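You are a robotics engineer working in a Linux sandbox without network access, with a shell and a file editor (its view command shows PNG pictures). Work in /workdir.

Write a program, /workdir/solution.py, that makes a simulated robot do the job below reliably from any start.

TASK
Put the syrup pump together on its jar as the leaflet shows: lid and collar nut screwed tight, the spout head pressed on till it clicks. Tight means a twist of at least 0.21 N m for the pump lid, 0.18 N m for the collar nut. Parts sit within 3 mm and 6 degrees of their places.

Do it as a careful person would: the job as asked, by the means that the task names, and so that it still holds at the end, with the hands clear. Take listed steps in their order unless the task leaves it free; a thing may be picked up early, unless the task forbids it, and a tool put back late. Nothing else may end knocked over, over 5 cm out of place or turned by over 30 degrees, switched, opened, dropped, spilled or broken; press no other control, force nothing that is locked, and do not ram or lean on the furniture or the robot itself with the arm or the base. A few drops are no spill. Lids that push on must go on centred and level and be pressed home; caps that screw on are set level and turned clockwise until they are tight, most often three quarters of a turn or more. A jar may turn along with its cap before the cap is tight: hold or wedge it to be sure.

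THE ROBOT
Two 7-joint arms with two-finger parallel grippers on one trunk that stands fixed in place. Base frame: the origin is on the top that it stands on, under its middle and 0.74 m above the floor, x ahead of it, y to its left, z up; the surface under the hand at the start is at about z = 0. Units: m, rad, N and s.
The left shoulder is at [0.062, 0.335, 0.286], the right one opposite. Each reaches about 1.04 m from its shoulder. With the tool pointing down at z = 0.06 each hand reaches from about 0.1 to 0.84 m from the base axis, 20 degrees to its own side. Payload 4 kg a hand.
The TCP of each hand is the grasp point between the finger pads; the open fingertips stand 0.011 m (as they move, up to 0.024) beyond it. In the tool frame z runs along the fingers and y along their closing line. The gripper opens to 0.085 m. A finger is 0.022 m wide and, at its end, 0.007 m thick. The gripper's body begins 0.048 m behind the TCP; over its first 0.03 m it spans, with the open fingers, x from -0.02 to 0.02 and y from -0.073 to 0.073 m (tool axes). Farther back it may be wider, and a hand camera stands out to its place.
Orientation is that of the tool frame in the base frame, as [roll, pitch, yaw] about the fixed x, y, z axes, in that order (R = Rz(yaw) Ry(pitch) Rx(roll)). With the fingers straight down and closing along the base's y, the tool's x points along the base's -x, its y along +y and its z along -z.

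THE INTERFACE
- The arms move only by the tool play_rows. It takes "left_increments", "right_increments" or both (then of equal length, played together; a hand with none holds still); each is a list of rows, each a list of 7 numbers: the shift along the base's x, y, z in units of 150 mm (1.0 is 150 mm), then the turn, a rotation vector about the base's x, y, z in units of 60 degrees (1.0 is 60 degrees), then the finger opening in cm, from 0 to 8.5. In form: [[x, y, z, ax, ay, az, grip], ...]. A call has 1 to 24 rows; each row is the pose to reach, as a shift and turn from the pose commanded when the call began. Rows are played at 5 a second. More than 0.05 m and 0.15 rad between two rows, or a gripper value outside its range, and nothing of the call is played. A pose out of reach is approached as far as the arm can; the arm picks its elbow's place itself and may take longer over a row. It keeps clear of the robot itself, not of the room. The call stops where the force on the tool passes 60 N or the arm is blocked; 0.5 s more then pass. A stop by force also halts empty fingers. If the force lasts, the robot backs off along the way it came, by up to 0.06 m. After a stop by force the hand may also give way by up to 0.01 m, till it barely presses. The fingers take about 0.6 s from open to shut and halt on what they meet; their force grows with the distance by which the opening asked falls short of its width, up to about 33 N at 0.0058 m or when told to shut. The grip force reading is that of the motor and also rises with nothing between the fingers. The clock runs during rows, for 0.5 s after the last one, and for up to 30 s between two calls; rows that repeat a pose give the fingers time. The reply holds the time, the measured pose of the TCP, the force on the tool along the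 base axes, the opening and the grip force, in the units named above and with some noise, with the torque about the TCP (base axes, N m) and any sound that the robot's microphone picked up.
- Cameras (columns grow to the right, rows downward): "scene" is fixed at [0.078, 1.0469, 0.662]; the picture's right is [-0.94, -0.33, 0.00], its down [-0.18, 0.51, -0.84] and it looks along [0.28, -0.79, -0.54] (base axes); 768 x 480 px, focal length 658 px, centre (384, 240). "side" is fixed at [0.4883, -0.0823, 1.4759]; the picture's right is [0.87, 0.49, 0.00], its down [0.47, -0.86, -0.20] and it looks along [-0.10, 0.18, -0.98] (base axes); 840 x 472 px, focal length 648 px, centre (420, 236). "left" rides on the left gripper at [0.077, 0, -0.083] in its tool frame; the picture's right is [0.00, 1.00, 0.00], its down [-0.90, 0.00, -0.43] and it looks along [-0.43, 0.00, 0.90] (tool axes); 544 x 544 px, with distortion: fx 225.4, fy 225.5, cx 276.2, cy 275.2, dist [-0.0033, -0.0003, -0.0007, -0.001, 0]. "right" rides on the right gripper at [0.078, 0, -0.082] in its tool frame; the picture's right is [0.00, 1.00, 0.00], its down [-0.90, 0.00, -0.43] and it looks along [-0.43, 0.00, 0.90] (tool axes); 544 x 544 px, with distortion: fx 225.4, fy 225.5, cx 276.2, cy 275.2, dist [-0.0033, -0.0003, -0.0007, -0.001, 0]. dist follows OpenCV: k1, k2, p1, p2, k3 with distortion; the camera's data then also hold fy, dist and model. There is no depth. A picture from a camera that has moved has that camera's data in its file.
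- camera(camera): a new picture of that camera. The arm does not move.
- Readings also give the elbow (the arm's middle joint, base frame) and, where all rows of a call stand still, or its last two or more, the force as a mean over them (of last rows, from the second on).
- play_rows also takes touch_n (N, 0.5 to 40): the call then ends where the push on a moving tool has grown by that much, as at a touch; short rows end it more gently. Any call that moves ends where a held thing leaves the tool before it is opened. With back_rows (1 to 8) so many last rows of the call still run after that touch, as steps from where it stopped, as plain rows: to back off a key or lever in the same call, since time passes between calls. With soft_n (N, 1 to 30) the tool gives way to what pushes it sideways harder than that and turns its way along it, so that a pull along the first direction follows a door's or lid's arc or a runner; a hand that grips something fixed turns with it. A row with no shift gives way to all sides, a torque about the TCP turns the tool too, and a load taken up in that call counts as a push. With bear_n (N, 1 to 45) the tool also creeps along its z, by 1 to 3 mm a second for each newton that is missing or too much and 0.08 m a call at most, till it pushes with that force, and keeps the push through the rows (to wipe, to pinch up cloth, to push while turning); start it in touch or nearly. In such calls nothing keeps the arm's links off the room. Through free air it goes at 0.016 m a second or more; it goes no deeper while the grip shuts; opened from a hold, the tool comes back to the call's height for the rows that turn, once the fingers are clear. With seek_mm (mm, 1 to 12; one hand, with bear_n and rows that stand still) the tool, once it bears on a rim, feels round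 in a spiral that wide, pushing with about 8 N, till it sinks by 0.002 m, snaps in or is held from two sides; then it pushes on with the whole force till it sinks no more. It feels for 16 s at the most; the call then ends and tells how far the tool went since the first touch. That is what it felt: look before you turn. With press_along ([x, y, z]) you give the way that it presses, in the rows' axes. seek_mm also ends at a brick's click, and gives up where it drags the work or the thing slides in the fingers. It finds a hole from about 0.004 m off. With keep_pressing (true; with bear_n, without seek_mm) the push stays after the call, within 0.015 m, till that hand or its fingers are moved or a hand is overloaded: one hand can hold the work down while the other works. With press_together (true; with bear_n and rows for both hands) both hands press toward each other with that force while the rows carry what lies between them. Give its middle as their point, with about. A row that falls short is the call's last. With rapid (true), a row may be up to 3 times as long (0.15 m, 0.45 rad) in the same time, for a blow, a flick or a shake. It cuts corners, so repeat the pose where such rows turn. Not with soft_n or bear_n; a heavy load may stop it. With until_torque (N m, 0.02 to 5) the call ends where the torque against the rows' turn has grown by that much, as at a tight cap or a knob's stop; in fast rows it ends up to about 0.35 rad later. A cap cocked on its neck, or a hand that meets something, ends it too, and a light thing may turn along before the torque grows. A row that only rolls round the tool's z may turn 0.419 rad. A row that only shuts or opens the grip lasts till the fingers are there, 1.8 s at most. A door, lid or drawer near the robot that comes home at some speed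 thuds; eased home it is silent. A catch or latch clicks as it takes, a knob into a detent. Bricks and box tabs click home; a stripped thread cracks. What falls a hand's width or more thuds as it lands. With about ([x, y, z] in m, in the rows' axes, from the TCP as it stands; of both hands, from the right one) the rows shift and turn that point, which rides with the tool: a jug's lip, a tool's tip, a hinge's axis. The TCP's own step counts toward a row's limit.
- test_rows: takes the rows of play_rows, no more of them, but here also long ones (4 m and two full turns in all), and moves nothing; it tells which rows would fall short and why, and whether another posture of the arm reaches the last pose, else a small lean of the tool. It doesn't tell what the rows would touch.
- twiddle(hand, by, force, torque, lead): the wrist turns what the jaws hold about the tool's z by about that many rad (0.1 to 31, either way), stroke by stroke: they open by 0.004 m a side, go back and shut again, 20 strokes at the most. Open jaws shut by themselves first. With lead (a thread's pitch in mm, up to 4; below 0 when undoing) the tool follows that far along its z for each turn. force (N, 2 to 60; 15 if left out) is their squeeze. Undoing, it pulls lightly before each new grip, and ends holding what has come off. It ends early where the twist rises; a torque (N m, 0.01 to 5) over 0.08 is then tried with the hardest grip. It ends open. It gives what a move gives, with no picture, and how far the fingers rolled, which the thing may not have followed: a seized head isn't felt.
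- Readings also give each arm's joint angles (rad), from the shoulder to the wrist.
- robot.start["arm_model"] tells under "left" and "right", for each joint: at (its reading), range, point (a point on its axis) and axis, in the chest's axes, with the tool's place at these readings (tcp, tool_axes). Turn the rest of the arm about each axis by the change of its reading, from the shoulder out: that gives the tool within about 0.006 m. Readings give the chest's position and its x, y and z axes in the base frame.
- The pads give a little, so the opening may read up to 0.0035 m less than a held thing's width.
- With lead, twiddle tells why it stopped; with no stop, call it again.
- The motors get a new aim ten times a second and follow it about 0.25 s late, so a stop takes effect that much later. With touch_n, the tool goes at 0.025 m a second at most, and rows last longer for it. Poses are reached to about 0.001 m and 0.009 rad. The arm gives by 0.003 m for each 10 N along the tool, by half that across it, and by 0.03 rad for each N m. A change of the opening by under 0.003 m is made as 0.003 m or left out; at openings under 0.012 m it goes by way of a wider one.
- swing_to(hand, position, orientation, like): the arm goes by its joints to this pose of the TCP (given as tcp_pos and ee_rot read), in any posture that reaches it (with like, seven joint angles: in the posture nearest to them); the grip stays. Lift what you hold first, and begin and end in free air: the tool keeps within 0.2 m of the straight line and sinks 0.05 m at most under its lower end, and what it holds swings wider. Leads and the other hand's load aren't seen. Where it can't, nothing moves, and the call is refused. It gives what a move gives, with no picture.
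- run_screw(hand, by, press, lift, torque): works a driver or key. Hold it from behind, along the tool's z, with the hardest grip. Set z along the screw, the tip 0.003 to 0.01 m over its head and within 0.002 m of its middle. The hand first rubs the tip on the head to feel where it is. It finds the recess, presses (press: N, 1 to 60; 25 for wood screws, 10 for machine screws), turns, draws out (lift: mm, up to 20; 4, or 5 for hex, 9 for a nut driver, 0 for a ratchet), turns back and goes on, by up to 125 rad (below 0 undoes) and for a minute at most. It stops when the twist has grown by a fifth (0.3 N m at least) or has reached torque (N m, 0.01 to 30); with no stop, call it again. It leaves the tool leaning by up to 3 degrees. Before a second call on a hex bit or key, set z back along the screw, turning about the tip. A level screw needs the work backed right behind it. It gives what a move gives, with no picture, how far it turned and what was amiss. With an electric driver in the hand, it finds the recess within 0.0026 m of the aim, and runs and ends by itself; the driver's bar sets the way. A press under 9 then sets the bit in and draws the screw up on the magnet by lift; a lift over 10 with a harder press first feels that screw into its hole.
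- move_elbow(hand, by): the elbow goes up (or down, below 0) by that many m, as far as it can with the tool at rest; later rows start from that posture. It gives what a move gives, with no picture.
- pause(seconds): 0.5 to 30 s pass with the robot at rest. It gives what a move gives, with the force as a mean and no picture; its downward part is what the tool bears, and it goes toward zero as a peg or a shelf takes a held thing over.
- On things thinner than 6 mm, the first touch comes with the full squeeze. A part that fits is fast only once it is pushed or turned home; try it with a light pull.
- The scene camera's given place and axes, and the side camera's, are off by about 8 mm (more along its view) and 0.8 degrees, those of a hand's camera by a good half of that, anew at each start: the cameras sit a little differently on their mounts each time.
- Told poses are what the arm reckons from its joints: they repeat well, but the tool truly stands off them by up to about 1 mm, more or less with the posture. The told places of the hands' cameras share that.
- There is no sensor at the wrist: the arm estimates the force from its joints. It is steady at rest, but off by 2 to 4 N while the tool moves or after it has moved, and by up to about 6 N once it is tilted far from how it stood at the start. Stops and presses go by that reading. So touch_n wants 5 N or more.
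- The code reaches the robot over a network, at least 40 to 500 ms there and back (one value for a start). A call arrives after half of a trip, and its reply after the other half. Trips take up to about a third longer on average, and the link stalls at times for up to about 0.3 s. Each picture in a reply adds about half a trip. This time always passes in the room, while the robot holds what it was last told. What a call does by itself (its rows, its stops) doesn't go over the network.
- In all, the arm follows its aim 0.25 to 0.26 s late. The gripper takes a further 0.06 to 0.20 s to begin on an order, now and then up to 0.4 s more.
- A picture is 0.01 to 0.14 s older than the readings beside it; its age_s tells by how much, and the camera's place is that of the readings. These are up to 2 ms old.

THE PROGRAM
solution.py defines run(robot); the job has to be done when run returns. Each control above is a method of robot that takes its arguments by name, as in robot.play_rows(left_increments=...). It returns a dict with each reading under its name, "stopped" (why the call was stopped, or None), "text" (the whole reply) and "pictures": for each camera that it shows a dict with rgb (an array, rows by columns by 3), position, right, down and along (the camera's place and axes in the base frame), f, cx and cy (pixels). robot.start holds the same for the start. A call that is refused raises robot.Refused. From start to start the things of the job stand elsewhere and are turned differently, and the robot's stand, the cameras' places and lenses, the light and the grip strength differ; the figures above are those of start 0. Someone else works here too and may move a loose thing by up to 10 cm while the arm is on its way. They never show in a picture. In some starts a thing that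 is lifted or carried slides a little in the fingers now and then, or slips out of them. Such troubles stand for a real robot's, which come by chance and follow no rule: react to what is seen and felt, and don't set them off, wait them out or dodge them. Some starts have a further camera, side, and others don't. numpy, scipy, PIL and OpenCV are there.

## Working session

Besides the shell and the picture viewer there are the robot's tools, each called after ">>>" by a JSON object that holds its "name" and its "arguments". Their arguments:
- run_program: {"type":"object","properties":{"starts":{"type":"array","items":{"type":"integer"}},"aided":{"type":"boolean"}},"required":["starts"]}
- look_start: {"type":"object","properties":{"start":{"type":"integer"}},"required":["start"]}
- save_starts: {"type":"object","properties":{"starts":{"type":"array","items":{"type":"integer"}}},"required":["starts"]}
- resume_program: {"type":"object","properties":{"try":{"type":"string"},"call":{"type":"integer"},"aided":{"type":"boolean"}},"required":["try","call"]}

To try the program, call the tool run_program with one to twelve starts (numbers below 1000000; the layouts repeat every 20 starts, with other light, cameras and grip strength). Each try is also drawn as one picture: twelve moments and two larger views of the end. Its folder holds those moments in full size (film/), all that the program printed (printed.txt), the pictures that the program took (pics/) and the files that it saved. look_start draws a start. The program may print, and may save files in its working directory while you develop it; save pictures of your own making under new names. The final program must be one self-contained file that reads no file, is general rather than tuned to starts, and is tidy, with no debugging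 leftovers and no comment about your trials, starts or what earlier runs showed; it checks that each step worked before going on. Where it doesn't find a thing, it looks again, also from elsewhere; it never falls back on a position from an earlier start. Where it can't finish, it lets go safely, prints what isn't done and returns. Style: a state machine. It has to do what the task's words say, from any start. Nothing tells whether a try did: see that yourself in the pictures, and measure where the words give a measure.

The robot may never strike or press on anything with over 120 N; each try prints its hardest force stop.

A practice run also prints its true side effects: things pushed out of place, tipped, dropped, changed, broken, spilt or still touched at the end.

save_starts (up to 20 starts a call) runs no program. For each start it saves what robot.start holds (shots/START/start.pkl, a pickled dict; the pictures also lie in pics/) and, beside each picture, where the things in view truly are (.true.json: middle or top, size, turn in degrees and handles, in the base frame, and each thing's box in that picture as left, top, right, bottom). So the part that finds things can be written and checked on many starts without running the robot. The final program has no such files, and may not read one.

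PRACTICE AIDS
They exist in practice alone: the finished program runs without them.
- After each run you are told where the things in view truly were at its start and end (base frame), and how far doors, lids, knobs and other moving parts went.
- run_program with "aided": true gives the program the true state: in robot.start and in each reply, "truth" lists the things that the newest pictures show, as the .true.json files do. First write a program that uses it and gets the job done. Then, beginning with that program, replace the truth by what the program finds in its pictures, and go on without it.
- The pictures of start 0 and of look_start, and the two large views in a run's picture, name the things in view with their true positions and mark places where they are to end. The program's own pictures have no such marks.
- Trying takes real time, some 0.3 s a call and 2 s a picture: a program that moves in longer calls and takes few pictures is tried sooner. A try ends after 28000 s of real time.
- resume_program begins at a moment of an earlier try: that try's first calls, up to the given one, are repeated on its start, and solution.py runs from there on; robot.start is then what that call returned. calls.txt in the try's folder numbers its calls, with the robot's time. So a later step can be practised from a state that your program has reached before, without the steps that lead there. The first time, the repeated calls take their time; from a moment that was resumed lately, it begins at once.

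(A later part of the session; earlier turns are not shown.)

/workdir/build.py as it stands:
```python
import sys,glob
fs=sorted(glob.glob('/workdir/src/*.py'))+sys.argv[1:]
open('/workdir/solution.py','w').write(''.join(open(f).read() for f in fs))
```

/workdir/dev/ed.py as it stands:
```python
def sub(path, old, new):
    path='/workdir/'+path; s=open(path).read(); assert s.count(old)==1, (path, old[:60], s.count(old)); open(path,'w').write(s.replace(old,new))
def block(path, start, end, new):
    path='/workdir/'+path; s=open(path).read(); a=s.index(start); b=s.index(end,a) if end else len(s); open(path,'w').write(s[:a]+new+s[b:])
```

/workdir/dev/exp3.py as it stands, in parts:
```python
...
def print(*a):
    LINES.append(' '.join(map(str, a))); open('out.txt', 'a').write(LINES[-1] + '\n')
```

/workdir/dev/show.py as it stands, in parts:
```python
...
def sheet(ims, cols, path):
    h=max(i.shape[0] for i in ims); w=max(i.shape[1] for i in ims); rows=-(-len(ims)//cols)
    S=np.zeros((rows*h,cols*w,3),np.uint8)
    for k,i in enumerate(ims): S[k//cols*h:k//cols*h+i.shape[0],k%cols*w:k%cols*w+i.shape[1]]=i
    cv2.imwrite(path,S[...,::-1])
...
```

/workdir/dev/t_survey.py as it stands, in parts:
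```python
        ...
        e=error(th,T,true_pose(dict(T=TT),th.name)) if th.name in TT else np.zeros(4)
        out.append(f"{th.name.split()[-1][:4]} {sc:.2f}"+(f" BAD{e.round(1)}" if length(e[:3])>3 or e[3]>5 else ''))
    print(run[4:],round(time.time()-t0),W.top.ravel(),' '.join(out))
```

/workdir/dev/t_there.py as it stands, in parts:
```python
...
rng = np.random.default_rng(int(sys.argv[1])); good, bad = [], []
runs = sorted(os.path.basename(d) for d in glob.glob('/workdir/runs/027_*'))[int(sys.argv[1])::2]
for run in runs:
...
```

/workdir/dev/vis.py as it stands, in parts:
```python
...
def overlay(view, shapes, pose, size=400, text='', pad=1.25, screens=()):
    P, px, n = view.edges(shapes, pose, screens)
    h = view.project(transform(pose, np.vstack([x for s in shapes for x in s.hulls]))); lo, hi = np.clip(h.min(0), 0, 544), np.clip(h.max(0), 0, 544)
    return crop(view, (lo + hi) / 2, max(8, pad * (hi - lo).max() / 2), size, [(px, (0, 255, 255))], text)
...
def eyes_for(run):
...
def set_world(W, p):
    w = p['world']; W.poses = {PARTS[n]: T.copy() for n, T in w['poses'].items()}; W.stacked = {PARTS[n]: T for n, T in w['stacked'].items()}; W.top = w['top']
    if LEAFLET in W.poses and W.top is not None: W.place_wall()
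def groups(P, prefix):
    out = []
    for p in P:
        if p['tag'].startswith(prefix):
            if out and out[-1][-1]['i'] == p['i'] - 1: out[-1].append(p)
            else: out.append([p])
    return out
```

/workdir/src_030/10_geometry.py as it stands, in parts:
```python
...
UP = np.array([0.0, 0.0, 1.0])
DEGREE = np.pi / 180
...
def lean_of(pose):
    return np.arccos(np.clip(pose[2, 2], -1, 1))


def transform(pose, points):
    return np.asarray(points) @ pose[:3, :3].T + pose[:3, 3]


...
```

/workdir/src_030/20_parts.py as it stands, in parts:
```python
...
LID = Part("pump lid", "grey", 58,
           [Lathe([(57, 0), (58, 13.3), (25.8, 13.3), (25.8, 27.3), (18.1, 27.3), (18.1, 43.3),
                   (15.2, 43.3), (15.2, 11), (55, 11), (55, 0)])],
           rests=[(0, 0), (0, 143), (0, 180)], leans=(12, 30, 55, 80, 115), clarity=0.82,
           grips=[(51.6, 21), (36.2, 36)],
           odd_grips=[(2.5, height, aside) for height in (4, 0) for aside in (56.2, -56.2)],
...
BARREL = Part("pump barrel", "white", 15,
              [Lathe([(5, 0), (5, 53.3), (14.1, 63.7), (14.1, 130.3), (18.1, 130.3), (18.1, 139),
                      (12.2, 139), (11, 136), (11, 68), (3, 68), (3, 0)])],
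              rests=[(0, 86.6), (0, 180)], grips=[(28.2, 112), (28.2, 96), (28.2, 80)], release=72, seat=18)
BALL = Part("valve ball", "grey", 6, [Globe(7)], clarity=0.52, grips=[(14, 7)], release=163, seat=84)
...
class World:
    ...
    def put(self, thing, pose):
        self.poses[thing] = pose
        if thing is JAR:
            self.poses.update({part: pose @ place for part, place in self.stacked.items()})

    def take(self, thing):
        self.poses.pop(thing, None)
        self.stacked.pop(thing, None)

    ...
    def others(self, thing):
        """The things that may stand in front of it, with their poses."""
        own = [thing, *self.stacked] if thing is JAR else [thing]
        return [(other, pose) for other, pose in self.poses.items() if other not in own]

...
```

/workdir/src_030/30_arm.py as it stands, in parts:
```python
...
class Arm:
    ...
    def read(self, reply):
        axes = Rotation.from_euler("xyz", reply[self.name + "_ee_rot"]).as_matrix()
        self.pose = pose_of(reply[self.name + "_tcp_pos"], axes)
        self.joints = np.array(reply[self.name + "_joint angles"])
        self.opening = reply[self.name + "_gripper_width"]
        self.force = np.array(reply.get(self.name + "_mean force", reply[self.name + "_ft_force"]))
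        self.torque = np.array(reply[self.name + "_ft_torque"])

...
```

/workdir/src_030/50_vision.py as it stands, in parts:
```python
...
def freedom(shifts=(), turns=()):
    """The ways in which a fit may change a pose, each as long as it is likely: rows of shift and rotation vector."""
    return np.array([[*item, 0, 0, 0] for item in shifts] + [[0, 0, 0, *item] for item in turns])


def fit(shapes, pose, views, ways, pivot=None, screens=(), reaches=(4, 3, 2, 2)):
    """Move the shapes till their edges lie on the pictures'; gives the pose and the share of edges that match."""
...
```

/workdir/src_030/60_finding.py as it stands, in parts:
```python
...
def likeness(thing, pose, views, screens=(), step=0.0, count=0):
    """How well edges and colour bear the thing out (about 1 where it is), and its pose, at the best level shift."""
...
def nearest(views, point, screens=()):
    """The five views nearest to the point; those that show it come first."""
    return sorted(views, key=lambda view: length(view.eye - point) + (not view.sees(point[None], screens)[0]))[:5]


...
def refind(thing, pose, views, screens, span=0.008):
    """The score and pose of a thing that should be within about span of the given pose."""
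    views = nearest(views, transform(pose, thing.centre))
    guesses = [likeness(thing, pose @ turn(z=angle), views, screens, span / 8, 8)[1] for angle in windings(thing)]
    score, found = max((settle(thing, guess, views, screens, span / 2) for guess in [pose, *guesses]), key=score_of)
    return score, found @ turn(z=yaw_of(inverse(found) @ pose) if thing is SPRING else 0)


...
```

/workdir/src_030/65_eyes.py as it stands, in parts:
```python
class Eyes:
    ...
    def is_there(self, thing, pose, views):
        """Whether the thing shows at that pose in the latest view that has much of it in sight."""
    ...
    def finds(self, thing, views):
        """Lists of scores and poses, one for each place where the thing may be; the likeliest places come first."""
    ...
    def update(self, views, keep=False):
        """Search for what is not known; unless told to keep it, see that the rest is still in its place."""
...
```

>>> {"name": "run_program", "arguments": {"starts": [154,156,158,159,164,165,166,167,168,169,170,171]}}

```text
start 154: the program ran to its end; ended at 549 s after 308 calls; force stops 0; side effects: none; picture: runs/030_start154/film.png
truly, at the start (base frame, m): syrup jar middle [0.171, 0.081, 0.058], turned 98.0 degrees; pump barrel middle [0.482, -0.011, 0.014], turned -170.0 degrees; valve ball middle [0.192, -0.025, 0.007], turned -128.0 degrees; pump spring middle [0.201, -0.107, 0.023], turned -161.0 degrees; pump plunger middle [0.451, -0.096, 0.054], turned -57.0 degrees; guide bush middle [0.273, -0.215, 0.013], turned 63.0 degrees; portion ring middle [0.44, -0.241, 0.008], turned 176.0 degrees; pump lid middle [0.337, 0.393, 0.022], turned 157.0 degrees; collar nut middle [0.205, 0.235, 0.014], turned 26.0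 degrees; spout head middle [0.295, 0.18, 0.013], turned 101.0 degrees; drain rack middle [0.438, -0.074, 0.027], turned -57.0 degrees; leaflet middle [0.636, 0.44, 0.133], turned -92.0 degrees
truly, at the end (base frame, m): syrup jar middle [0.171, 0.081, 0.058], turned 97.0 degrees; pump barrel middle [0.171, 0.081, 0.088], turned -81.0 degrees; valve ball middle [0.171, 0.081, 0.091], turned -78.0 degrees; pump spring middle [0.171, 0.082, 0.109], turned -123.0 degrees; pump plunger middle [0.171, 0.081, 0.177], turned -42.0 degrees; guide bush middle [0.17, 0.081, 0.162], turned 62.0 degrees; portion ring middle [0.171, 0.081, 0.182], turned 116.0 degrees; pump lid middle [0.171, 0.081, 0.127], turned -59.0 degrees; collar nut middle [0.171, 0.081, 0.15], turned 33.0 degrees; spout head middle [0.167, 0.113, 0.224], turned 96.0 degrees
the pump is put together

start 156: the program ran to its end; ended at 692 s after 366 calls; force stops 0; side effects: none; picture: runs/030_start156/film.png
truly, at the start (base frame, m): syrup jar middle [0.371, 0.016, 0.058], turned -86.0 degrees; pump barrel middle [0.473, -0.094, 0.014], turned -161.0 degrees; valve ball middle [0.368, -0.153, 0.007], turned 32.0 degrees; pump spring middle [0.203, -0.202, 0.023], turned 77.0 degrees; pump plunger middle [0.419, -0.251, 0.054], turned -86.0 degrees; guide bush middle [0.176, 0.05, 0.013], turned 151.0 degrees; portion ring middle [0.503, -0.01, 0.008], turned -14.0 degrees; pump lid middle [0.335, 0.231, 0.022], turned 112.0 degrees; collar nut middle [0.227, -0.083, 0.014], turned 43.0 degrees; spout head middle [0.195, 0.419, 0.013], turned 76.0 degrees; drain rack middle [0.417, -0.226, 0.027], turned -86.0 degrees; leaflet middle [0.64, 0.304, 0.133], turned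 -86.0 degrees
truly, at the end (base frame, m): syrup jar middle [0.372, 0.016, 0.058], turned -86.0 degrees; pump barrel middle [0.372, 0.016, 0.088], turned -67.0 degrees; valve ball middle [0.372, 0.016, 0.091], turned 65.0 degrees; pump spring middle [0.372, 0.016, 0.109], turned 10.0 degrees; pump plunger middle [0.372, 0.016, 0.177], turned -76.0 degrees; guide bush middle [0.373, 0.016, 0.162], turned -166.0 degrees; portion ring middle [0.372, 0.016, 0.182], turned 15.0 degrees; pump lid middle [0.372, 0.016, 0.127], turned -133.0 degrees; collar nut middle [0.372, 0.016, 0.15], turned 66.0 degrees; spout head middle [0.374, -0.016, 0.223], turned -87.0 degrees
lift: a move ended early: stopped in row 1 (left hand): the held thing left the tool; the commanded pose is now the measured one
the pump is put together

start 158: the program ran to its end; ended at 673 s after 376 calls; force stops 0; side effects: none; picture: runs/030_start158/film.png
truly, at the start (base frame, m): syrup jar middle [0.372, 0.254, 0.058], turned -96.0 degrees; pump barrel middle [0.3, 0.072, 0.014], turned 151.0 degrees; valve ball middle [0.207, 0.108, 0.007], turned -166.0 degrees; pump spring middle [0.47, -0.113, 0.023], turned 27.0 degrees; pump plunger middle [0.276, -0.156, 0.054], turned -97.0 degrees; guide bush middle [0.414, -0.015, 0.013], turned 87.0 degrees; portion ring middle [0.217, 0.076, 0.008], turned -14.0 degrees; pump lid middle [0.367, 0.44, 0.022], turned 94.0 degrees; collar nut middle [0.176, 0.009, 0.014], turned -116.0 degrees; spout head middle [0.19, 0.355, 0.013], turned 30.0 degrees; leaflet middle [0.609, 0.334, 0.133], turned -103.0 degrees; drain rack middle [0.279, -0.131, 0.027], turned -97.0 degrees
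truly, at the end (base frame, m): syrup jar middle [0.372, 0.254, 0.058], turned -96.0 degrees; pump barrel middle [0.372, 0.254, 0.088], turned 152.0 degrees; valve ball middle [0.372, 0.254, 0.091], turned -148.0 degrees; pump spring middle [0.371, 0.255, 0.109], turned 96.0 degrees; pump plunger middle [0.372, 0.254, 0.177], turned 1.0 degrees; guide bush middle [0.372, 0.254, 0.162], turned 149.0 degrees; portion ring middle [0.372, 0.254, 0.182], turned -14.0 degrees; pump lid middle [0.372, 0.254, 0.127], turned -72.0 degrees; collar nut middle [0.372, 0.254, 0.15], turned -143.0 degrees; spout head middle [0.369, 0.222, 0.222], turned -95.0 degrees
set_down: a move ended early: stopped in row 5 (left hand): the held thing left the tool; the commanded pose is now the measured one
the pump is put together

start 159: the program ran to its end; ended at 660 s after 327 calls; force stops 0; side effects: none; picture: runs/030_start159/film.png
truly, at the start (base frame, m): syrup jar middle [0.291, 0.055, 0.058], turned 89.0 degrees; pump barrel middle [0.388, -0.062, 0.016], turned 171.0 degrees; valve ball middle [0.381, 0.043, 0.007], turned -34.0 degrees; pump spring middle [0.187, -0.032, 0.023], turned -119.0 degrees; pump plunger middle [0.35, -0.24, 0.054], turned -90.0 degrees; guide bush middle [0.135, -0.164, 0.013], turned 151.0 degrees; portion ring middle [0.547, -0.103, 0.008], turned -63.0 degrees; pump lid middle [0.293, 0.239, 0.022], turned 72.0 degrees; collar nut middle [0.133, 0.062, 0.014], turned 140.0 degrees; spout head middle [0.028, 0.222, 0.013], turned -149.0 degrees; leaflet middle [0.576, 0.237, 0.133], turned -80.0 degrees; drain rack middle [0.35, -0.215, 0.027], turned -90.0 degrees
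truly, at the end (base frame, m): syrup jar middle [0.291, 0.055, 0.058], turned 89.0 degrees; pump barrel middle [0.291, 0.054, 0.088], turned 121.0 degrees; pump spring middle [0.292, 0.054, 0.109], turned -107.0 degrees; pump plunger middle [0.291, 0.055, 0.177], turned -92.0 degrees; guide bush middle [0.291, 0.055, 0.162], turned 91.0 degrees; portion ring middle [0.292, 0.055, 0.182], turned -111.0 degrees; pump lid middle [0.291, 0.055, 0.127], turned -104.0 degrees; collar nut middle [0.291, 0.055, 0.15], turned 166.0 degrees; spout head middle [0.291, 0.087, 0.224], turned 90.0 degrees
the pump is put together

start 164: the program ran to its end; ended at 585 s after 336 calls; force stops 0; side effects: none; picture: runs/030_start164/film.png
truly, at the start (base frame, m): syrup jar middle [0.174, -0.012, 0.058], turned 79.0 degrees; pump barrel middle [0.293, -0.306, 0.014], turned -89.0 degrees; valve ball middle [0.215, -0.289, 0.007], turned 9.0 degrees; pump spring middle [0.252, -0.205, 0.023], turned -66.0 degrees; pump plunger middle [0.349, -0.206, 0.054], turned -93.0 degrees; guide bush middle [0.523, -0.121, 0.013], turned 121.0 degrees; portion ring middle [0.17, -0.171, 0.008], turned -82.0 degrees; pump lid middle [0.162, 0.194, 0.022], turned 85.0 degrees; collar nut middle [0.236, 0.385, 0.014], turned -131.0 degrees; spout head middle [0.413, 0.063, 0.013], turned -138.0 degrees; drain rack middle [0.351, -0.181, 0.027], turned -93.0 degrees; leaflet middle [0.461, 0.402, 0.133], turned -79.0 degrees
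truly, at the end (base frame, m): syrup jar middle [0.174, -0.012, 0.058], turned 79.0 degrees; pump barrel middle [0.174, -0.013, 0.088], turned -119.0 degrees; valve ball middle [0.174, -0.013, 0.091], turned -63.0 degrees; pump spring middle [0.174, -0.012, 0.109], turned -80.0 degrees; pump plunger middle [0.174, -0.012, 0.177], turned -89.0 degrees; guide bush middle [0.174, -0.013, 0.162], turned 121.0 degrees; portion ring middle [0.174, -0.012, 0.182], turned -129.0 degrees; pump lid middle [0.174, -0.012, 0.127], turned -50.0 degrees; collar nut middle [0.174, -0.012, 0.15], turned -129.0 degrees; spout head middle [0.179, 0.019, 0.224], turned 80.0 degrees
the pump is put together

start 165: the program ran to its end; ended at 567 s after 318 calls; force stops 0; side effects: none; picture: runs/030_start165/film.png
truly, at the start (base frame, m): syrup jar middle [0.195, 0.096, 0.058], turned -156.0 degrees; pump barrel middle [0.511, -0.142, 0.014], turned 105.0 degrees; valve ball middle [0.289, 0.229, 0.007], turned -61.0 degrees; pump spring middle [0.407, 0.169, 0.023], turned -105.0 degrees; pump plunger middle [0.449, -0.009, 0.054], turned -93.0 degrees; guide bush middle [0.277, -0.033, 0.013], turned -28.0 degrees; portion ring middle [0.28, -0.107, 0.008], turned -22.0 degrees; pump lid middle [0.302, 0.368, 0.022], turned 88.0 degrees; collar nut middle [0.219, 0.25, 0.014], turned -27.0 degrees; spout head middle [0.131, 0.532, 0.013], turned 34.0 degrees; leaflet middle [0.565, 0.4, 0.133], turned -92.0 degrees; drain rack middle [0.45, 0.016, 0.027], turned -93.0 degrees
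truly, at the end (base frame, m): syrup jar middle [0.195, 0.096, 0.058], turned -156.0 degrees; pump barrel middle [0.195, 0.095, 0.088], turned 148.0 degrees; pump spring middle [0.194, 0.095, 0.109], turned -118.0 degrees; pump plunger middle [0.194, 0.095, 0.177], turned -76.0 degrees; guide bush middle [0.195, 0.095, 0.162], turned -60.0 degrees; portion ring middle [0.194, 0.095, 0.182], turned -54.0 degrees; pump lid middle [0.195, 0.096, 0.127], turned -129.0 degrees; collar nut middle [0.195, 0.096, 0.15], turned -16.0 degrees; spout head middle [0.165, 0.082, 0.224], turned -156.0 degrees
the pump is put together

start 166: the program ran to its end; ended at 624 s after 344 calls; force stops 0; side effects: none; picture: runs/030_start166/film.png
truly, at the start (base frame, m): syrup jar middle [0.373, 0.082, 0.058], turned -80.0 degrees; pump barrel middle [0.434, -0.132, 0.016], turned -27.0 degrees; valve ball middle [0.431, -0.383, 0.007], turned 87.0 degrees; pump spring middle [0.489, -0.291, 0.023], turned 59.0 degrees; pump plunger middle [0.371, -0.21, 0.054], turned -91.0 degrees; guide bush middle [0.219, -0.306, 0.013], turned -83.0 degrees; portion ring middle [0.442, -0.273, 0.008], turned -125.0 degrees; pump lid middle [0.374, 0.304, 0.022], turned -87.0 degrees; collar nut middle [0.192, 0.177, 0.014], turned 124.0 degrees; spout head middle [0.194, 0.044, 0.013], turned -132.0 degrees; drain rack middle [0.372, -0.185, 0.027], turned -91.0 degrees; leaflet middle [0.629, 0.252, 0.133], turned -94.0 degrees
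truly, at the end (base frame, m): syrup jar middle [0.373, 0.082, 0.058], turned -80.0 degrees; pump barrel middle [0.373, 0.081, 0.088], turned 76.0 degrees; valve ball middle [0.373, 0.081, 0.091], turned 28.0 degrees; pump spring middle [0.373, 0.081, 0.109], turned 61.0 degrees; pump plunger middle [0.373, 0.081, 0.177], turned -74.0 degrees; guide bush middle [0.373, 0.081, 0.162], turned -99.0 degrees; portion ring middle [0.373, 0.081, 0.182], turned -127.0 degrees; pump lid middle [0.373, 0.082, 0.127], turned 96.0 degrees; collar nut middle [0.373, 0.082, 0.15], turned 179.0 degrees; spout head middle [0.377, 0.049, 0.224], turned -82.0 degrees
the pump is put together

start 167: the program ran to its end; ended at 634 s after 346 calls; force stops 0; side effects: none; picture: runs/030_start167/film.png
truly, at the start (base frame, m): syrup jar middle [0.257, 0.205, 0.058], turned -45.0 degrees; pump barrel middle [0.329, -0.202, 0.014], turned 163.0 degrees; valve ball middle [0.228, -0.136, 0.007], turned 91.0 degrees; pump spring middle [0.403, 0.017, 0.023], turned 124.0 degrees; pump plunger middle [0.424, -0.162, 0.054], turned -107.0 degrees; guide bush middle [0.318, -0.147, 0.013], turned -120.0 degrees; portion ring middle [0.174, 0.062, 0.008], turned -142.0 degrees; pump lid middle [0.266, 0.427, 0.022], turned 49.0 degrees; collar nut middle [0.562, 0.111, 0.014], turned 9.0 degrees; spout head middle [0.428, 0.178, 0.013], turned -110.0 degrees; drain rack middle [0.432, -0.138, 0.027], turned -107.0 degrees; leaflet middle [0.638, 0.409, 0.133], turned -90.0 degrees
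truly, at the end (base frame, m): syrup jar middle [0.257, 0.205, 0.058], turned -45.0 degrees; pump barrel middle [0.257, 0.205, 0.088], turned 142.0 degrees; pump spring middle [0.258, 0.205, 0.109], turned 173.0 degrees; pump plunger middle [0.257, 0.205, 0.177], turned -30.0 degrees; guide bush middle [0.257, 0.205, 0.162], turned -129.0 degrees; portion ring middle [0.258, 0.205, 0.182], turned -158.0 degrees; pump lid middle [0.257, 0.205, 0.127], turned -166.0 degrees; collar nut middle [0.257, 0.205, 0.15], turned 43.0 degrees; spout head middle [0.279, 0.181, 0.224], turned -47.0 degrees
approach: the guide bush is not where it was
the pump is put together

start 168: the program ran to its end; ended at 587 s after 322 calls; force stops 0; side effects: none; picture: runs/030_start168/film.png
truly, at the start (base frame, m): syrup jar middle [0.274, 0.041, 0.058], turned -86.0 degrees; pump barrel middle [0.331, -0.34, 0.014], turned -36.0 degrees; valve ball middle [0.188, -0.103, 0.007], turned -76.0 degrees; pump spring middle [0.561, -0.142, 0.023], turned -16.0 degrees; pump plunger middle [0.329, -0.186, 0.054], turned -88.0 degrees; guide bush middle [0.415, -0.23, 0.013], turned -130.0 degrees; portion ring middle [0.269, -0.288, 0.008], turned 75.0 degrees; pump lid middle [0.332, 0.223, 0.022], turned 6.0 degrees; collar nut middle [0.156, 0.282, 0.014], turned -1.0 degrees; spout head middle [0.503, -0.036, 0.013], turned -59.0 degrees; leaflet middle [0.637, 0.293, 0.133], turned -89.0 degrees; drain rack middle [0.328, -0.161, 0.027], turned -88.0 degrees
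truly, at the end (base frame, m): syrup jar middle [0.274, 0.041, 0.058], turned -86.0 degrees; pump barrel middle [0.274, 0.04, 0.088], turned -140.0 degrees; valve ball middle [0.274, 0.04, 0.091], turned -38.0 degrees; pump spring middle [0.274, 0.04, 0.109], turned -66.0 degrees; pump plunger middle [0.274, 0.041, 0.177], turned -89.0 degrees; guide bush middle [0.274, 0.04, 0.162], turned -85.0 degrees; portion ring middle [0.274, 0.04, 0.182], turned 69.0 degrees; pump lid middle [0.274, 0.041, 0.127], turned -179.0 degrees; collar nut middle [0.274, 0.041, 0.15], turned 41.0 degrees; spout head middle [0.275, 0.009, 0.224], turned -88.0 degrees
the pump is put together

start 169: the program ran to its end; ended at 575 s after 329 calls; force stops 0; side effects: none; picture: runs/030_start169/film.png
truly, at the start (base frame, m): syrup jar middle [0.384, 0.086, 0.058], turned -90.0 degrees; pump barrel middle [0.251, 0.051, 0.014], turned 161.0 degrees; valve ball middle [0.437, -0.016, 0.007], turned 36.0 degrees; pump spring middle [0.281, -0.167, 0.023], turned 126.0 degrees; pump plunger middle [0.428, -0.225, 0.054], turned -78.0 degrees; guide bush middle [0.327, -0.065, 0.013], turned 158.0 degrees; portion ring middle [0.273, -0.229, 0.008], turned 0.0 degrees; pump lid middle [0.411, 0.307, 0.022], turned -22.0 degrees; collar nut middle [0.219, -0.077, 0.014], turned -111.0 degrees; spout head middle [0.251, 0.246, 0.013], turned 159.0 degrees; leaflet middle [0.648, 0.344, 0.133], turned -85.0 degrees; drain rack middle [0.423, -0.2, 0.027], turned -78.0 degrees
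truly, at the end (base frame, m): syrup jar middle [0.384, 0.086, 0.058], turned -90.0 degrees; pump barrel middle [0.384, 0.086, 0.088], turned 180.0 degrees; valve ball middle [0.384, 0.086, 0.091], turned 82.0 degrees; pump spring middle [0.385, 0.086, 0.109], turned 86.0 degrees; pump plunger middle [0.384, 0.086, 0.177], turned -76.0 degrees; guide bush middle [0.384, 0.086, 0.162], turned -159.0 degrees; portion ring middle [0.384, 0.086, 0.182], turned -24.0 degrees; pump lid middle [0.384, 0.086, 0.127], turned 150.0 degrees; collar nut middle [0.384, 0.086, 0.15], turned 178.0 degrees; spout head middle [0.383, 0.054, 0.224], turned -90.0 degrees; drain rack middle [0.423, -0.2, 0.027], turned -78.0 degrees
the pump is put together

start 170: the program ran to its end; ended at 570 s after 338 calls; force stops 0; side effects: none; picture: runs/030_start170/film.png
truly, at the start (base frame, m): syrup jar middle [0.352, 0.223, 0.058], turned 91.0 degrees; pump barrel middle [0.146, -0.002, 0.014], turned -89.0 degrees; valve ball middle [0.343, -0.238, 0.007], turned 65.0 degrees; pump spring middle [0.18, 0.115, 0.023], turned -78.0 degrees; pump plunger middle [0.309, -0.031, 0.054], turned -105.0 degrees; guide bush middle [0.539, 0.086, 0.013], turned 104.0 degrees; portion ring middle [0.27, -0.157, 0.008], turned -136.0 degrees; pump lid middle [0.347, 0.384, 0.022], turned 83.0 degrees; collar nut middle [0.194, 0.225, 0.014], turned 11.0 degrees; spout head middle [0.152, 0.451, 0.013], turned -132.0 degrees; leaflet middle [0.541, 0.367, 0.133], turned -90.0 degrees; drain rack middle [0.315, -0.007, 0.027], turned -105.0 degrees
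truly, at the end (base frame, m): syrup jar middle [0.352, 0.223, 0.058], turned 90.0 degrees; pump barrel middle [0.352, 0.223, 0.088], turned 31.0 degrees; pump spring middle [0.352, 0.223, 0.109], turned -82.0 degrees; pump plunger middle [0.352, 0.224, 0.177], turned -45.0 degrees; guide bush middle [0.352, 0.223, 0.162], turned 151.0 degrees; portion ring middle [0.352, 0.224, 0.182], turned -46.0 degrees; pump lid middle [0.352, 0.223, 0.127], turned -101.0 degrees; collar nut middle [0.352, 0.223, 0.15], turned -22.0 degrees; spout head middle [0.352, 0.256, 0.224], turned 90.0 degrees; leaflet middle [0.541, 0.367, 0.133], turned -90.0 degrees
the pump is put together

start 171: the program ran to its end; ended at 573 s after 330 calls; force stops 0; side effects: none; picture: runs/030_start171/film.png
truly, at the start (base frame, m): syrup jar middle [0.34, 0.076, 0.058], turned -95.0 degrees; pump barrel middle [0.397, -0.227, 0.016], turned 49.0 degrees; valve ball middle [0.246, -0.231, 0.007], turned -121.0 degrees; pump spring middle [0.439, -0.031, 0.023], turned -173.0 degrees; pump plunger middle [0.463, -0.24, 0.054], turned -109.0 degrees; guide bush middle [0.176, -0.007, 0.013], turned 178.0 degrees; portion ring middle [0.333, -0.111, 0.008], turned 120.0 degrees; pump lid middle [0.36, 0.278, 0.022], turned -81.0 degrees; collar nut middle [0.192, 0.116, 0.014], turned 48.0 degrees; spout head middle [0.177, 0.433, 0.013], turned 117.0 degrees; drain rack middle [0.472, -0.217, 0.027], turned -109.0 degrees; leaflet middle [0.591, 0.422, 0.133], turned -95.0 degrees
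truly, at the end (base frame, m): syrup jar middle [0.34, 0.076, 0.058], turned -95.0 degrees; pump barrel middle [0.341, 0.076, 0.088], turned -122.0 degrees; valve ball middle [0.341, 0.076, 0.091], turned -54.0 degrees; pump spring middle [0.341, 0.077, 0.109], turned -140.0 degrees; pump plunger middle [0.34, 0.076, 0.177], turned -106.0 degrees; guide bush middle [0.34, 0.076, 0.162], turned 178.0 degrees; portion ring middle [0.34, 0.076, 0.182], turned 105.0 degrees; pump lid middle [0.34, 0.076, 0.127], turned 96.0 degrees; collar nut middle [0.34, 0.076, 0.15], turned 13.0 degrees; spout head middle [0.338, 0.044, 0.223], turned -94.0 degrees
the pump is put together
```

View /workdir/runs/030_start158/film.png

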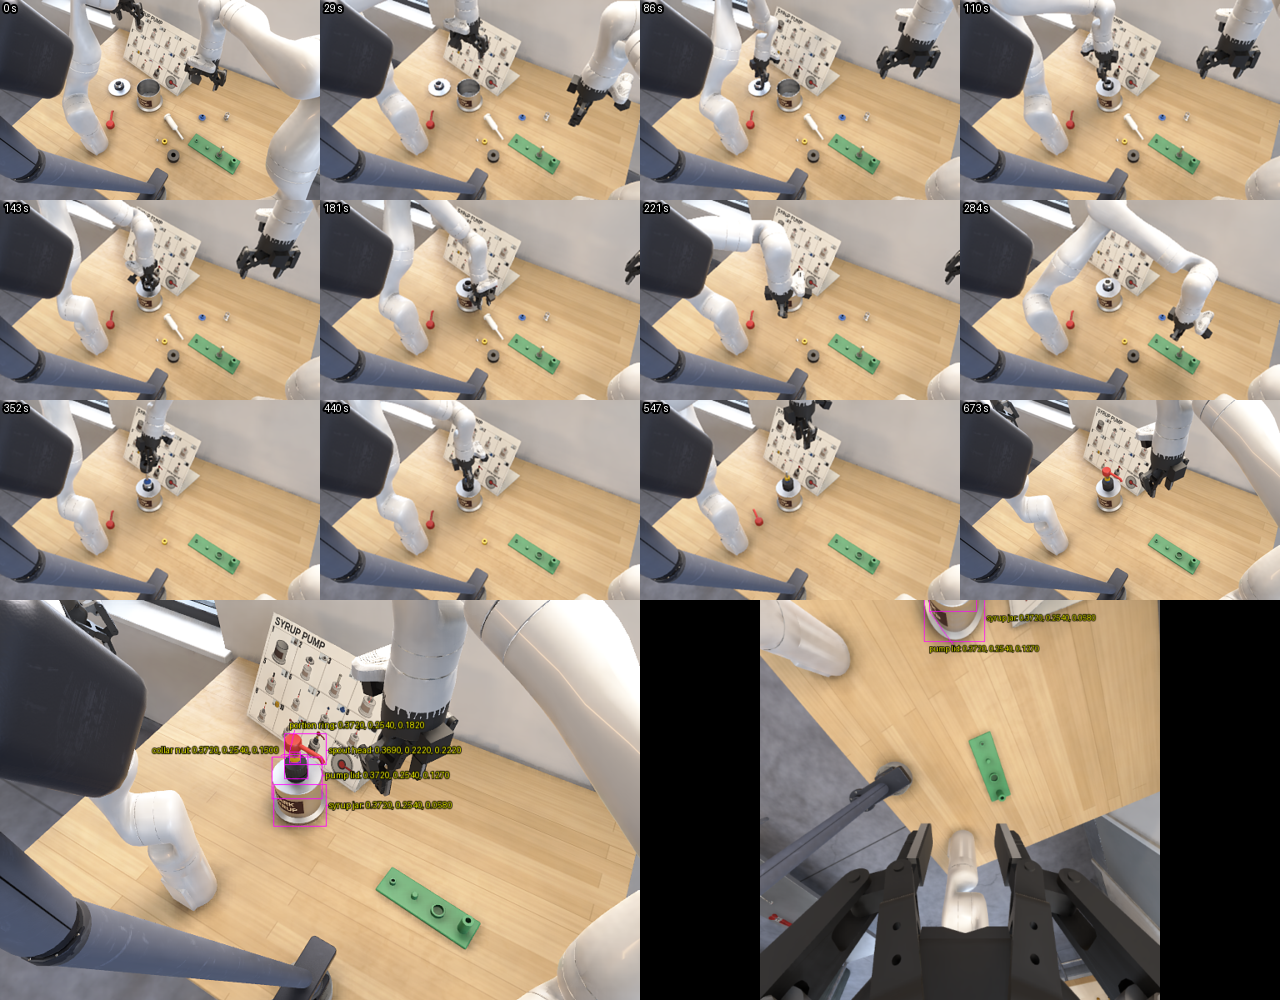

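```bash
cd /workdir && export OMP_NUM_THREADS=1 && cat > dev/t_151.py <<'E'
exec(open('/workdir/dev/vis.py').read())
P, eyes, look = eyes_for('027_start151'); W = eyes.world
S = groups(P, 'survey')[0]; V = [look(p) for p in S]; eyes.update(V)
ims = []
for v in nearest(V, W.poses[BALL][:3, 3])[:4]:
    ims += [overlay(v, BALL.shapes, W.poses[BALL], 330, pad=4), overlay(v, BARREL.shapes, W.poses[BARREL], 330)]
sheet(ims, 4, '/workdir/view/s.png')
W.take(BALL)
for L in eyes.finds(BALL, V): print([(round(f[0], 2), (f[1][:3, 3] * 1000).round()) for f in L])
W.take(BARREL)
for L in eyes.finds(BARREL, V): print([(round(f[0], 2), (transform(f[1], UP * 0.0695) * 1000).round(), round(lean_of(f[1]) / DEGREE)) for f in L])
E
python3 dev/t_151.py; grep -n "ball" runs/027_start151/out.txt | cut -c1-120 | head
```

```text
[(np.float64(1.13), array([ 351., -182.,   -0.]))]
[(np.float64(0.92), array([ 245., -233.,   -0.]))]
[(np.float64(0.59), array([481., 226.,  -0.]))]
[]
[]
[(np.float64(1.04), array([ 396., -226.,   18.]), 81), (np.float64(0.92), array([ 401., -232.,   23.]), 87), (np.float64(0.81), array([ 403., -230.,   23.]), 87)]
[(np.float64(0.38), array([ 395., -226.,   15.]), 87), (np.float64(0.32), array([ 395., -225.,   15.]), 87), (np.float64(0.39), array([ 396., -225.,   15.]), 87)]
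[(np.float64(0.5), array([547., 226.,  15.]), 87), (np.float64(0.47), array([540., 226.,  15.]), 87), (np.float64(0.43), array([546., 228.,  15.]), 87)]
[]
[(np.float64(0.49), array([590., 222.,  15.]), 87), (np.float64(0.35), array([600., 223.,  70.]), 180)]
15:       valve ball [ 351.3 -181.8   -0. ] err [105.3  49.2  -0. ] 0.0deg
90:       valve ball [ 246.1 -233.4    0. ] err [ 0.1 -2.4  0. ] 0.0deg
108:#154 t=323 choose valve ball
109:      plan right valve ball cost 3.61 tilt 15 to lean 0 w 0.0140 final True cpu 0.9
110:#154 t=323 approach valve ball
111:      refind valve ball 0.81 err [ 0.3 -0.1 -0. ] 0.0deg
112:      refind valve ball 0.85 err [-0.3 -0.1  0. ] 0.0deg
113:#161 t=336 grip valve ball
115:#164 t=342 lift valve ball
116:#165 t=342 align valve ball
```

View /workdir/view/s.png

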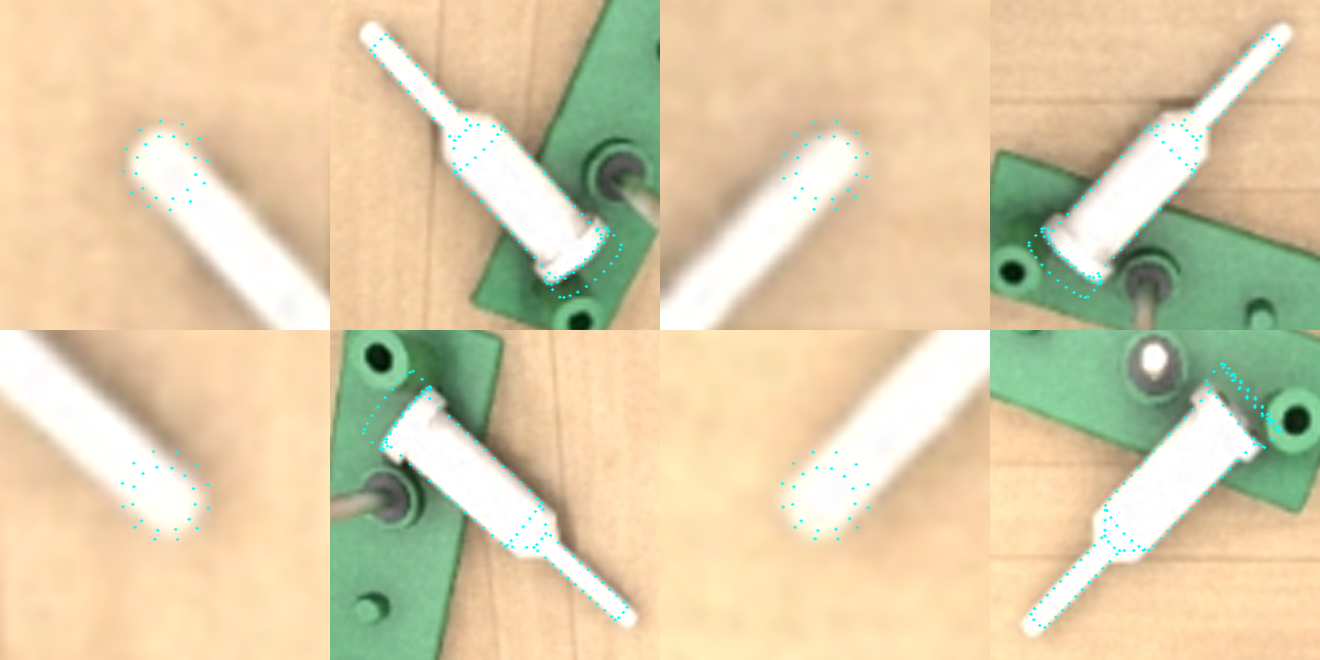

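```bash
cd /workdir && export OMP_NUM_THREADS=1 && python3 - <<'E'
exec(open('dev/ed.py').read())
sub('src/20_parts.py', '''              rests=[(0, 86.6), (0, 180)], grips=[(28.2, 112), (28.2, 96), (28.2, 80)], release=72, seat=18)''',
'''              rests=[(0, 86.6), (0, 180)], leans=(81,),
              grips=[(28.2, 112), (28.2, 96), (28.2, 80)], release=72, seat=18)''')
E
(NS=2 python3 dev/t_survey2.py 0 027 > /tmp/a0.txt 2>&1 & NS=2 python3 dev/t_survey2.py 1 027 > /tmp/a1.txt 2>&1; wait); cat /tmp/a0.txt /tmp/a1.txt | cut -c1-200; cat dev/drop.py
```

```text
start148 0 30 
start148 1 26 
start150 0 18 
start150 1 32 spri 0.46 MISSING(hunch 6)
start152 0 31 bush 0.78
start152 1 19 bush 0.80
start155 0 35 ball 0.74
start155 1 26 
start160 0 25 spri 0.72
start160 1 24 bush 0.78 spri 0.74
start162 0 16 
start162 1 10 
start149 0 18 
start149 1 11 
start151 0 17 
start151 1 10 
start153 0 26 
start153 1 10 
start157 0 18 
start157 1 9 
start161 0 18 leaf 0.86 BAD[43. -5. -1.  0.] lean 0
start161 1 9 
start163 0 37 ball 0.75
start163 1 33 spri 0.49 MISSING(hunch 1)


# ---- practice: let parts go on the way, to try the recovery
_plain_dev_job = dev_job
def dev_job(robot):
    job = _plain_dev_job(robot); rig = job.rig; play = rig.play
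    rng = np.random.default_rng(int(robot.start['pictures']['left']['rgb'].sum()))
    weights = np.array([3, 2, 0.7, 2, 2, 3, 3, 1.5, 3]); todo = set(rng.choice(9, DROPS, replace=False, p=weights / weights.sum()))
    def dropping(arm, path, **options):
        if job.spy.tag.startswith('align') and len(arm.load) and len(path) > 4 and not options and STEPS.index(job.plan.part) in todo:
            todo.discard(STEPS.index(job.plan.part)); k = int(rng.integers(1, min(len(path), 20) - 1))
            offset, rotation = gap(arm.aim, np.asarray(path[:k + 2]))
            grips = [0] * k + [min(8.5, 100 * arm.opening + 1.2)] * 2
            rig.call('play_rows', **{arm.name + '_increments': np.column_stack([offset / 0.15, rotation / (60 * DEGREE), grips]).tolist()})
            arm.aim, arm.aim_readings = arm.pose, 0
            reply = play(arm, [arm.aim] * 2)[1]
            note(f'      PRACTICE DROP {job.plan.part.name} row {k}/{len(path)} at {arm.pose[:3, 3] * 1000}')
            return False, dict(reply, stopped='practice drop')
        return play(arm, path, **options)
    rig.play = dropping
    return job
DROPS = 2
MAX_SETBACKS = 5
```

```bash
cd /workdir && export OMP_NUM_THREADS=1 && (python3 dev/t_att.py 0 027 > /tmp/a0.txt 2>&1 & python3 dev/t_att.py 1 027 > /tmp/a1.txt 2>&1; wait); cat /tmp/a0.txt /tmp/a1.txt | cut -c1-200
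```

```text
027_start148 121 pump lid NOT THERE [ 0.39 -0.26 -0.54]
027_start150 254 pump spring SWITCH truth 110 was 54 now 71 [ 3.01  0.74 -1.45]
027_start152 230 pump spring truth 0 fit 0.0 [-1.    2.97 -0.86]
027_start155 28 pump lid NOT THERE [-1.13 -0.92 -0.49]
027_start155 464 spout head truth 9 fit 0.0 [-1.74 -0.48  4.07]
027_start160 175 pump spring truth 0 fit 0.0 [-2.55 -1.46 -0.78]
027_start160 262 guide bush truth 122 fit 120.0 [-1.76 -1.93  0.04]
71 {'pump lid': 0.7, 'pump barrel': 0.5, 'valve ball': 0.1, 'pump spring': 1.4, 'pump plunger': 0.6, 'guide bush': 0.3, 'collar nut': 0.3, 'portion ring': 0.2, 'spout head': 1.4}
pump lid [0.5  0.71 0.38 0.  ]
pump barrel [0.65 0.78 0.76 0.38]
valve ball [1.14 0.68 0.01 0.  ]
pump spring [1.12 1.08 0.83 0.  ]
pump plunger [0.48 1.3  0.12 0.  ]
guide bush [1.02 0.75 0.32 0.25]
collar nut [1.01 0.6  0.31 0.  ]
portion ring [1.12 0.96 0.05 0.  ]
spout head [0.74 0.9  0.5  0.82]
027_start149 191 valve ball truth 0 fit 0.0 [-1.22 -2.37  0.02]
027_start149 214 pump spring truth 0 fit 0.0 [-2.22 -1.81 -0.82]
027_start149 434 spout head SWITCH truth 180 was 0 now 180 [-0.23 -0.64  0.35]
027_start151 236 pump spring truth 90 fit 91.2 [-0.16  0.57  2.53]
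027_start157 131 pump spring truth 0 fit 0.0 [-2.23 -1.22 -0.83]
027_start161 412 spout head truth 3 fit 0.0 [-0.21 -0.2  -2.9 ]
027_start163 206 pump spring truth 90 fit 90.0 [ 3.86 -1.79  0.12]
027_start163 290 pump plunger truth 94 fit 90.9 [-0.53  1.92 -1.66]
76 {'pump lid': 0.8, 'pump barrel': 0.5, 'valve ball': 0.1, 'pump spring': 1.2, 'pump plunger': 0.6, 'guide bush': 0.3, 'collar nut': 0.3, 'portion ring': 0.2, 'spout head': 1.5}
pump lid [1.   1.   0.55 0.  ]
pump barrel [0.49 0.59 0.71 0.48]
valve ball [0.37 0.96 0.01 0.  ]
pump spring [1.52 0.98 0.85 0.14]
pump plunger [0.66 0.7  0.33 0.34]
guide bush [0.45 0.27 0.45 0.  ]
collar nut [0.88 0.8  0.43 0.  ]
portion ring [0.79 0.6  0.09 0.  ]
spout head [0.81 0.85 0.32 0.23]
```

```bash
cd /workdir && export OMP_NUM_THREADS=1 && cat > dev/t_lid.py <<'E'
exec(open('/workdir/dev/vis.py').read())
ims = []
for run in sorted(os.path.basename(d) for d in glob.glob('/workdir/runs/027_*')):
    P, eyes, look = eyes_for(run); W = eyes.world
    for G in groups(P, 'approach pump lid'):
        V = []; set_world(W, G[0])
        if LID in W.stacked: continue
        for p in G[:2]:
            V.append(look(p)); sc, T = eyes.refind(LID, V); S = W.others(LID); t = p['T'].get('pump lid')
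            m = [fit(LID.shapes, T, V[-1:], freedom(s * np.eye(3)), None, S, r)[1] for s, r in ((0.0003, (2,)), (0.001, (3, 2)))]
            ok = eyes.is_there(LID, T, V); e = t and (transform(T, UP * t['size'][2] / 2) - t['centre']) * 1000
            print(run, p['n'], ok, f'{sc:.2f}', np.array(m), f'like {likeness(LID, T, V[-1:], S)[0]:.2f}', e, t and t['tilt'])
            if not ok: ims.append(overlay(V[-1], LID.shapes, T, 400, f'{run[-3:]} {p["n"]}', pad=1.6))
            W.put(LID, T)
sheet(ims, 4, '/workdir/view/s.png')
E
python3 dev/t_lid.py
```

```text
027_start148 30 True 1.18 [0.63 0.63] like 1.06 [ 0.49 -0.44 -0.57] 0
027_start148 33 True 1.13 [0.56 0.56] like 0.98 [ 0.55 -0.4  -0.02] 0
027_start148 73 True 0.70 [0.39 0.39] like 0.61 None None
027_start148 76 True 0.70 [0.55 0.56] like 0.46 None None
027_start148 121 True 1.19 [0.64 0.64] like 1.06 [ 0.39 -0.25 -0.54] 0
027_start148 124 False 0.60 [0.01 0.01] like 0.00 [-18.61  64.74  -0.54] 0
027_start148 155 True 1.16 [0.62 0.62] like 1.04 [ 0.18 -0.86 -0.48] 0
027_start148 158 True 1.12 [0.55 0.55] like 0.99 [ 0.22 -0.8  -0.23] 0
027_start149 30 True 1.12 [0.6 0.6] like 1.00 [-1.75 -1.44 -0.62] 0
027_start149 33 True 1.06 [0.52 0.52] like 0.95 [-1.6  -1.24 -0.69] 0
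027_start149 73 False 0.02 [0.04 0.04] like -0.01 [ 83.2  -42.46  -0.49] 0
027_start149 104 True 1.17 [0.63 0.63] like 1.04 [-0.72 -1.7  -0.7 ] 0
027_start149 107 True 1.08 [0.46 0.5 ] like 0.97 [-0.67 -1.73 -0.49] 0
027_start150 28 True 1.16 [0.62 0.62] like 1.04 [ 1.26  0.93 -0.76] 0
027_start150 31 True 1.10 [0.54 0.55] like 0.94 [ 1.16  0.97 -0.7 ] 0
027_start151 30 True 1.13 [0.6 0.6] like 1.02 [-1.34  1.43 -0.6 ] 0
027_start151 33 True 1.13 [0.59 0.59] like 0.98 [-1.55  1.55 -0.78] 0
027_start152 28 True 1.28 [0.75 0.76] like 1.08 [ 0.72 -0.12 -0.47] 0
027_start152 31 True 1.21 [0.64 0.64] like 0.99 [ 0.6  -0.01 -0.19] 0
027_start152 72 True 1.23 [0.69 0.69] like 1.07 [-0.38  0.43 -0.49] 0
027_start152 75 True 1.16 [0.59 0.59] like 0.97 [-0.26  0.28 -0.35] 0
027_start152 113 True 1.21 [0.67 0.67] like 1.06 [ 0.05  0.27 -0.45] 0
027_start152 116 True 1.15 [0.56 0.56] like 0.97 [ 0.02  0.23 -0.38] 0
027_start153 28 False 0.05 [0.04 0.04] like 0.03 [ 34.7  -57.03  -0.49] 0
027_start153 58 True 1.34 [0.8 0.8] like 1.11 [-0.9  -0.67 -0.47] 0
027_start153 61 True 1.31 [0.75 0.75] like 1.04 [-0.84 -0.71 -0.65] 0
027_start155 28 True 1.15 [0.6 0.6] like 1.04 [-1.14 -0.93 -0.5 ] 0
027_start155 31 False 0.62 [0.03 0.04] like 0.11 [-32.13 -42.92  -0.49] 0
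027_start155 62 True 1.14 [0.61 0.61] like 1.02 [-0.76 -0.27 -0.52] 0
027_start155 65 True 1.11 [0.56 0.56] like 0.98 [-0.84 -0.25 -0.31] 0
027_start157 28 True 1.14 [0.62 0.62] like 1.02 [-1.11 -0.09 -0.64] 0
027_start157 31 True 1.09 [0.56 0.58] like 0.96 [-1.25 -0.02 -0.45] 0
027_start160 30 True 1.28 [0.73 0.73] like 1.09 [-0.27 -1.41 -0.59] 0
027_start160 33 True 1.20 [0.59 0.59] like 0.99 [-0.31 -1.44 -0.42] 0
027_start160 74 True 1.26 [0.72 0.72] like 1.09 [ 0.24 -1.68 -0.54] 0
027_start160 77 True 1.20 [0.62 0.62] like 0.96 [ 0.26 -1.67 -0.57] 0
027_start161 28 True 1.31 [0.79 0.79] like 1.09 [ 0.71 -0.81 -0.63] 0
027_start161 31 True 1.24 [0.69 0.69] like 1.02 [ 0.63 -0.59 -0.46] 0
027_start162 28 True 1.30 [0.75 0.75] like 1.10 [ 0.19  1.36 -0.48] 0
027_start162 31 True 1.25 [0.67 0.67] like 1.01 [ 0.23  1.28 -0.32] 0
027_start163 28 True 1.27 [0.73 0.73] like 1.09 [ 0.47  1.2  -0.34] 0
027_start163 31 True 1.20 [0.59 0.59] like 1.00 [ 0.45  1.12 -0.33] 0
```

View /workdir/view/s.png

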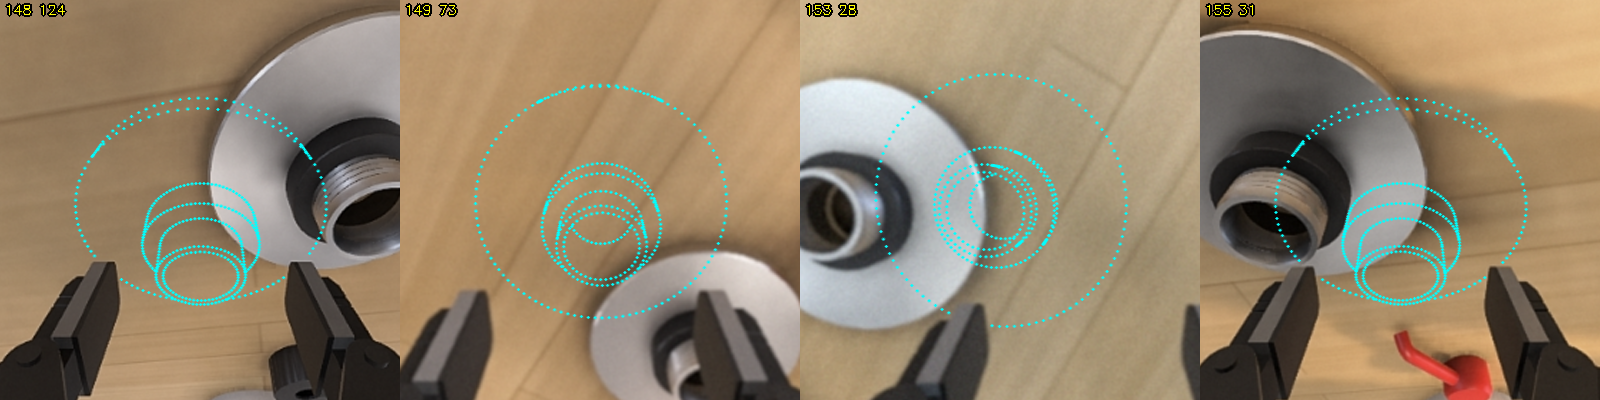

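```bash
cd /workdir && python3 build.py dev/common.py dev/wrap.py dev/drop.py && rm -rf src_031 && cp -r src src_031; df -h /workdir | tail -1; du -sh runs
```

```text
/dev/vda        252G  4.4G   77G   6% /
2.8G	runs
```

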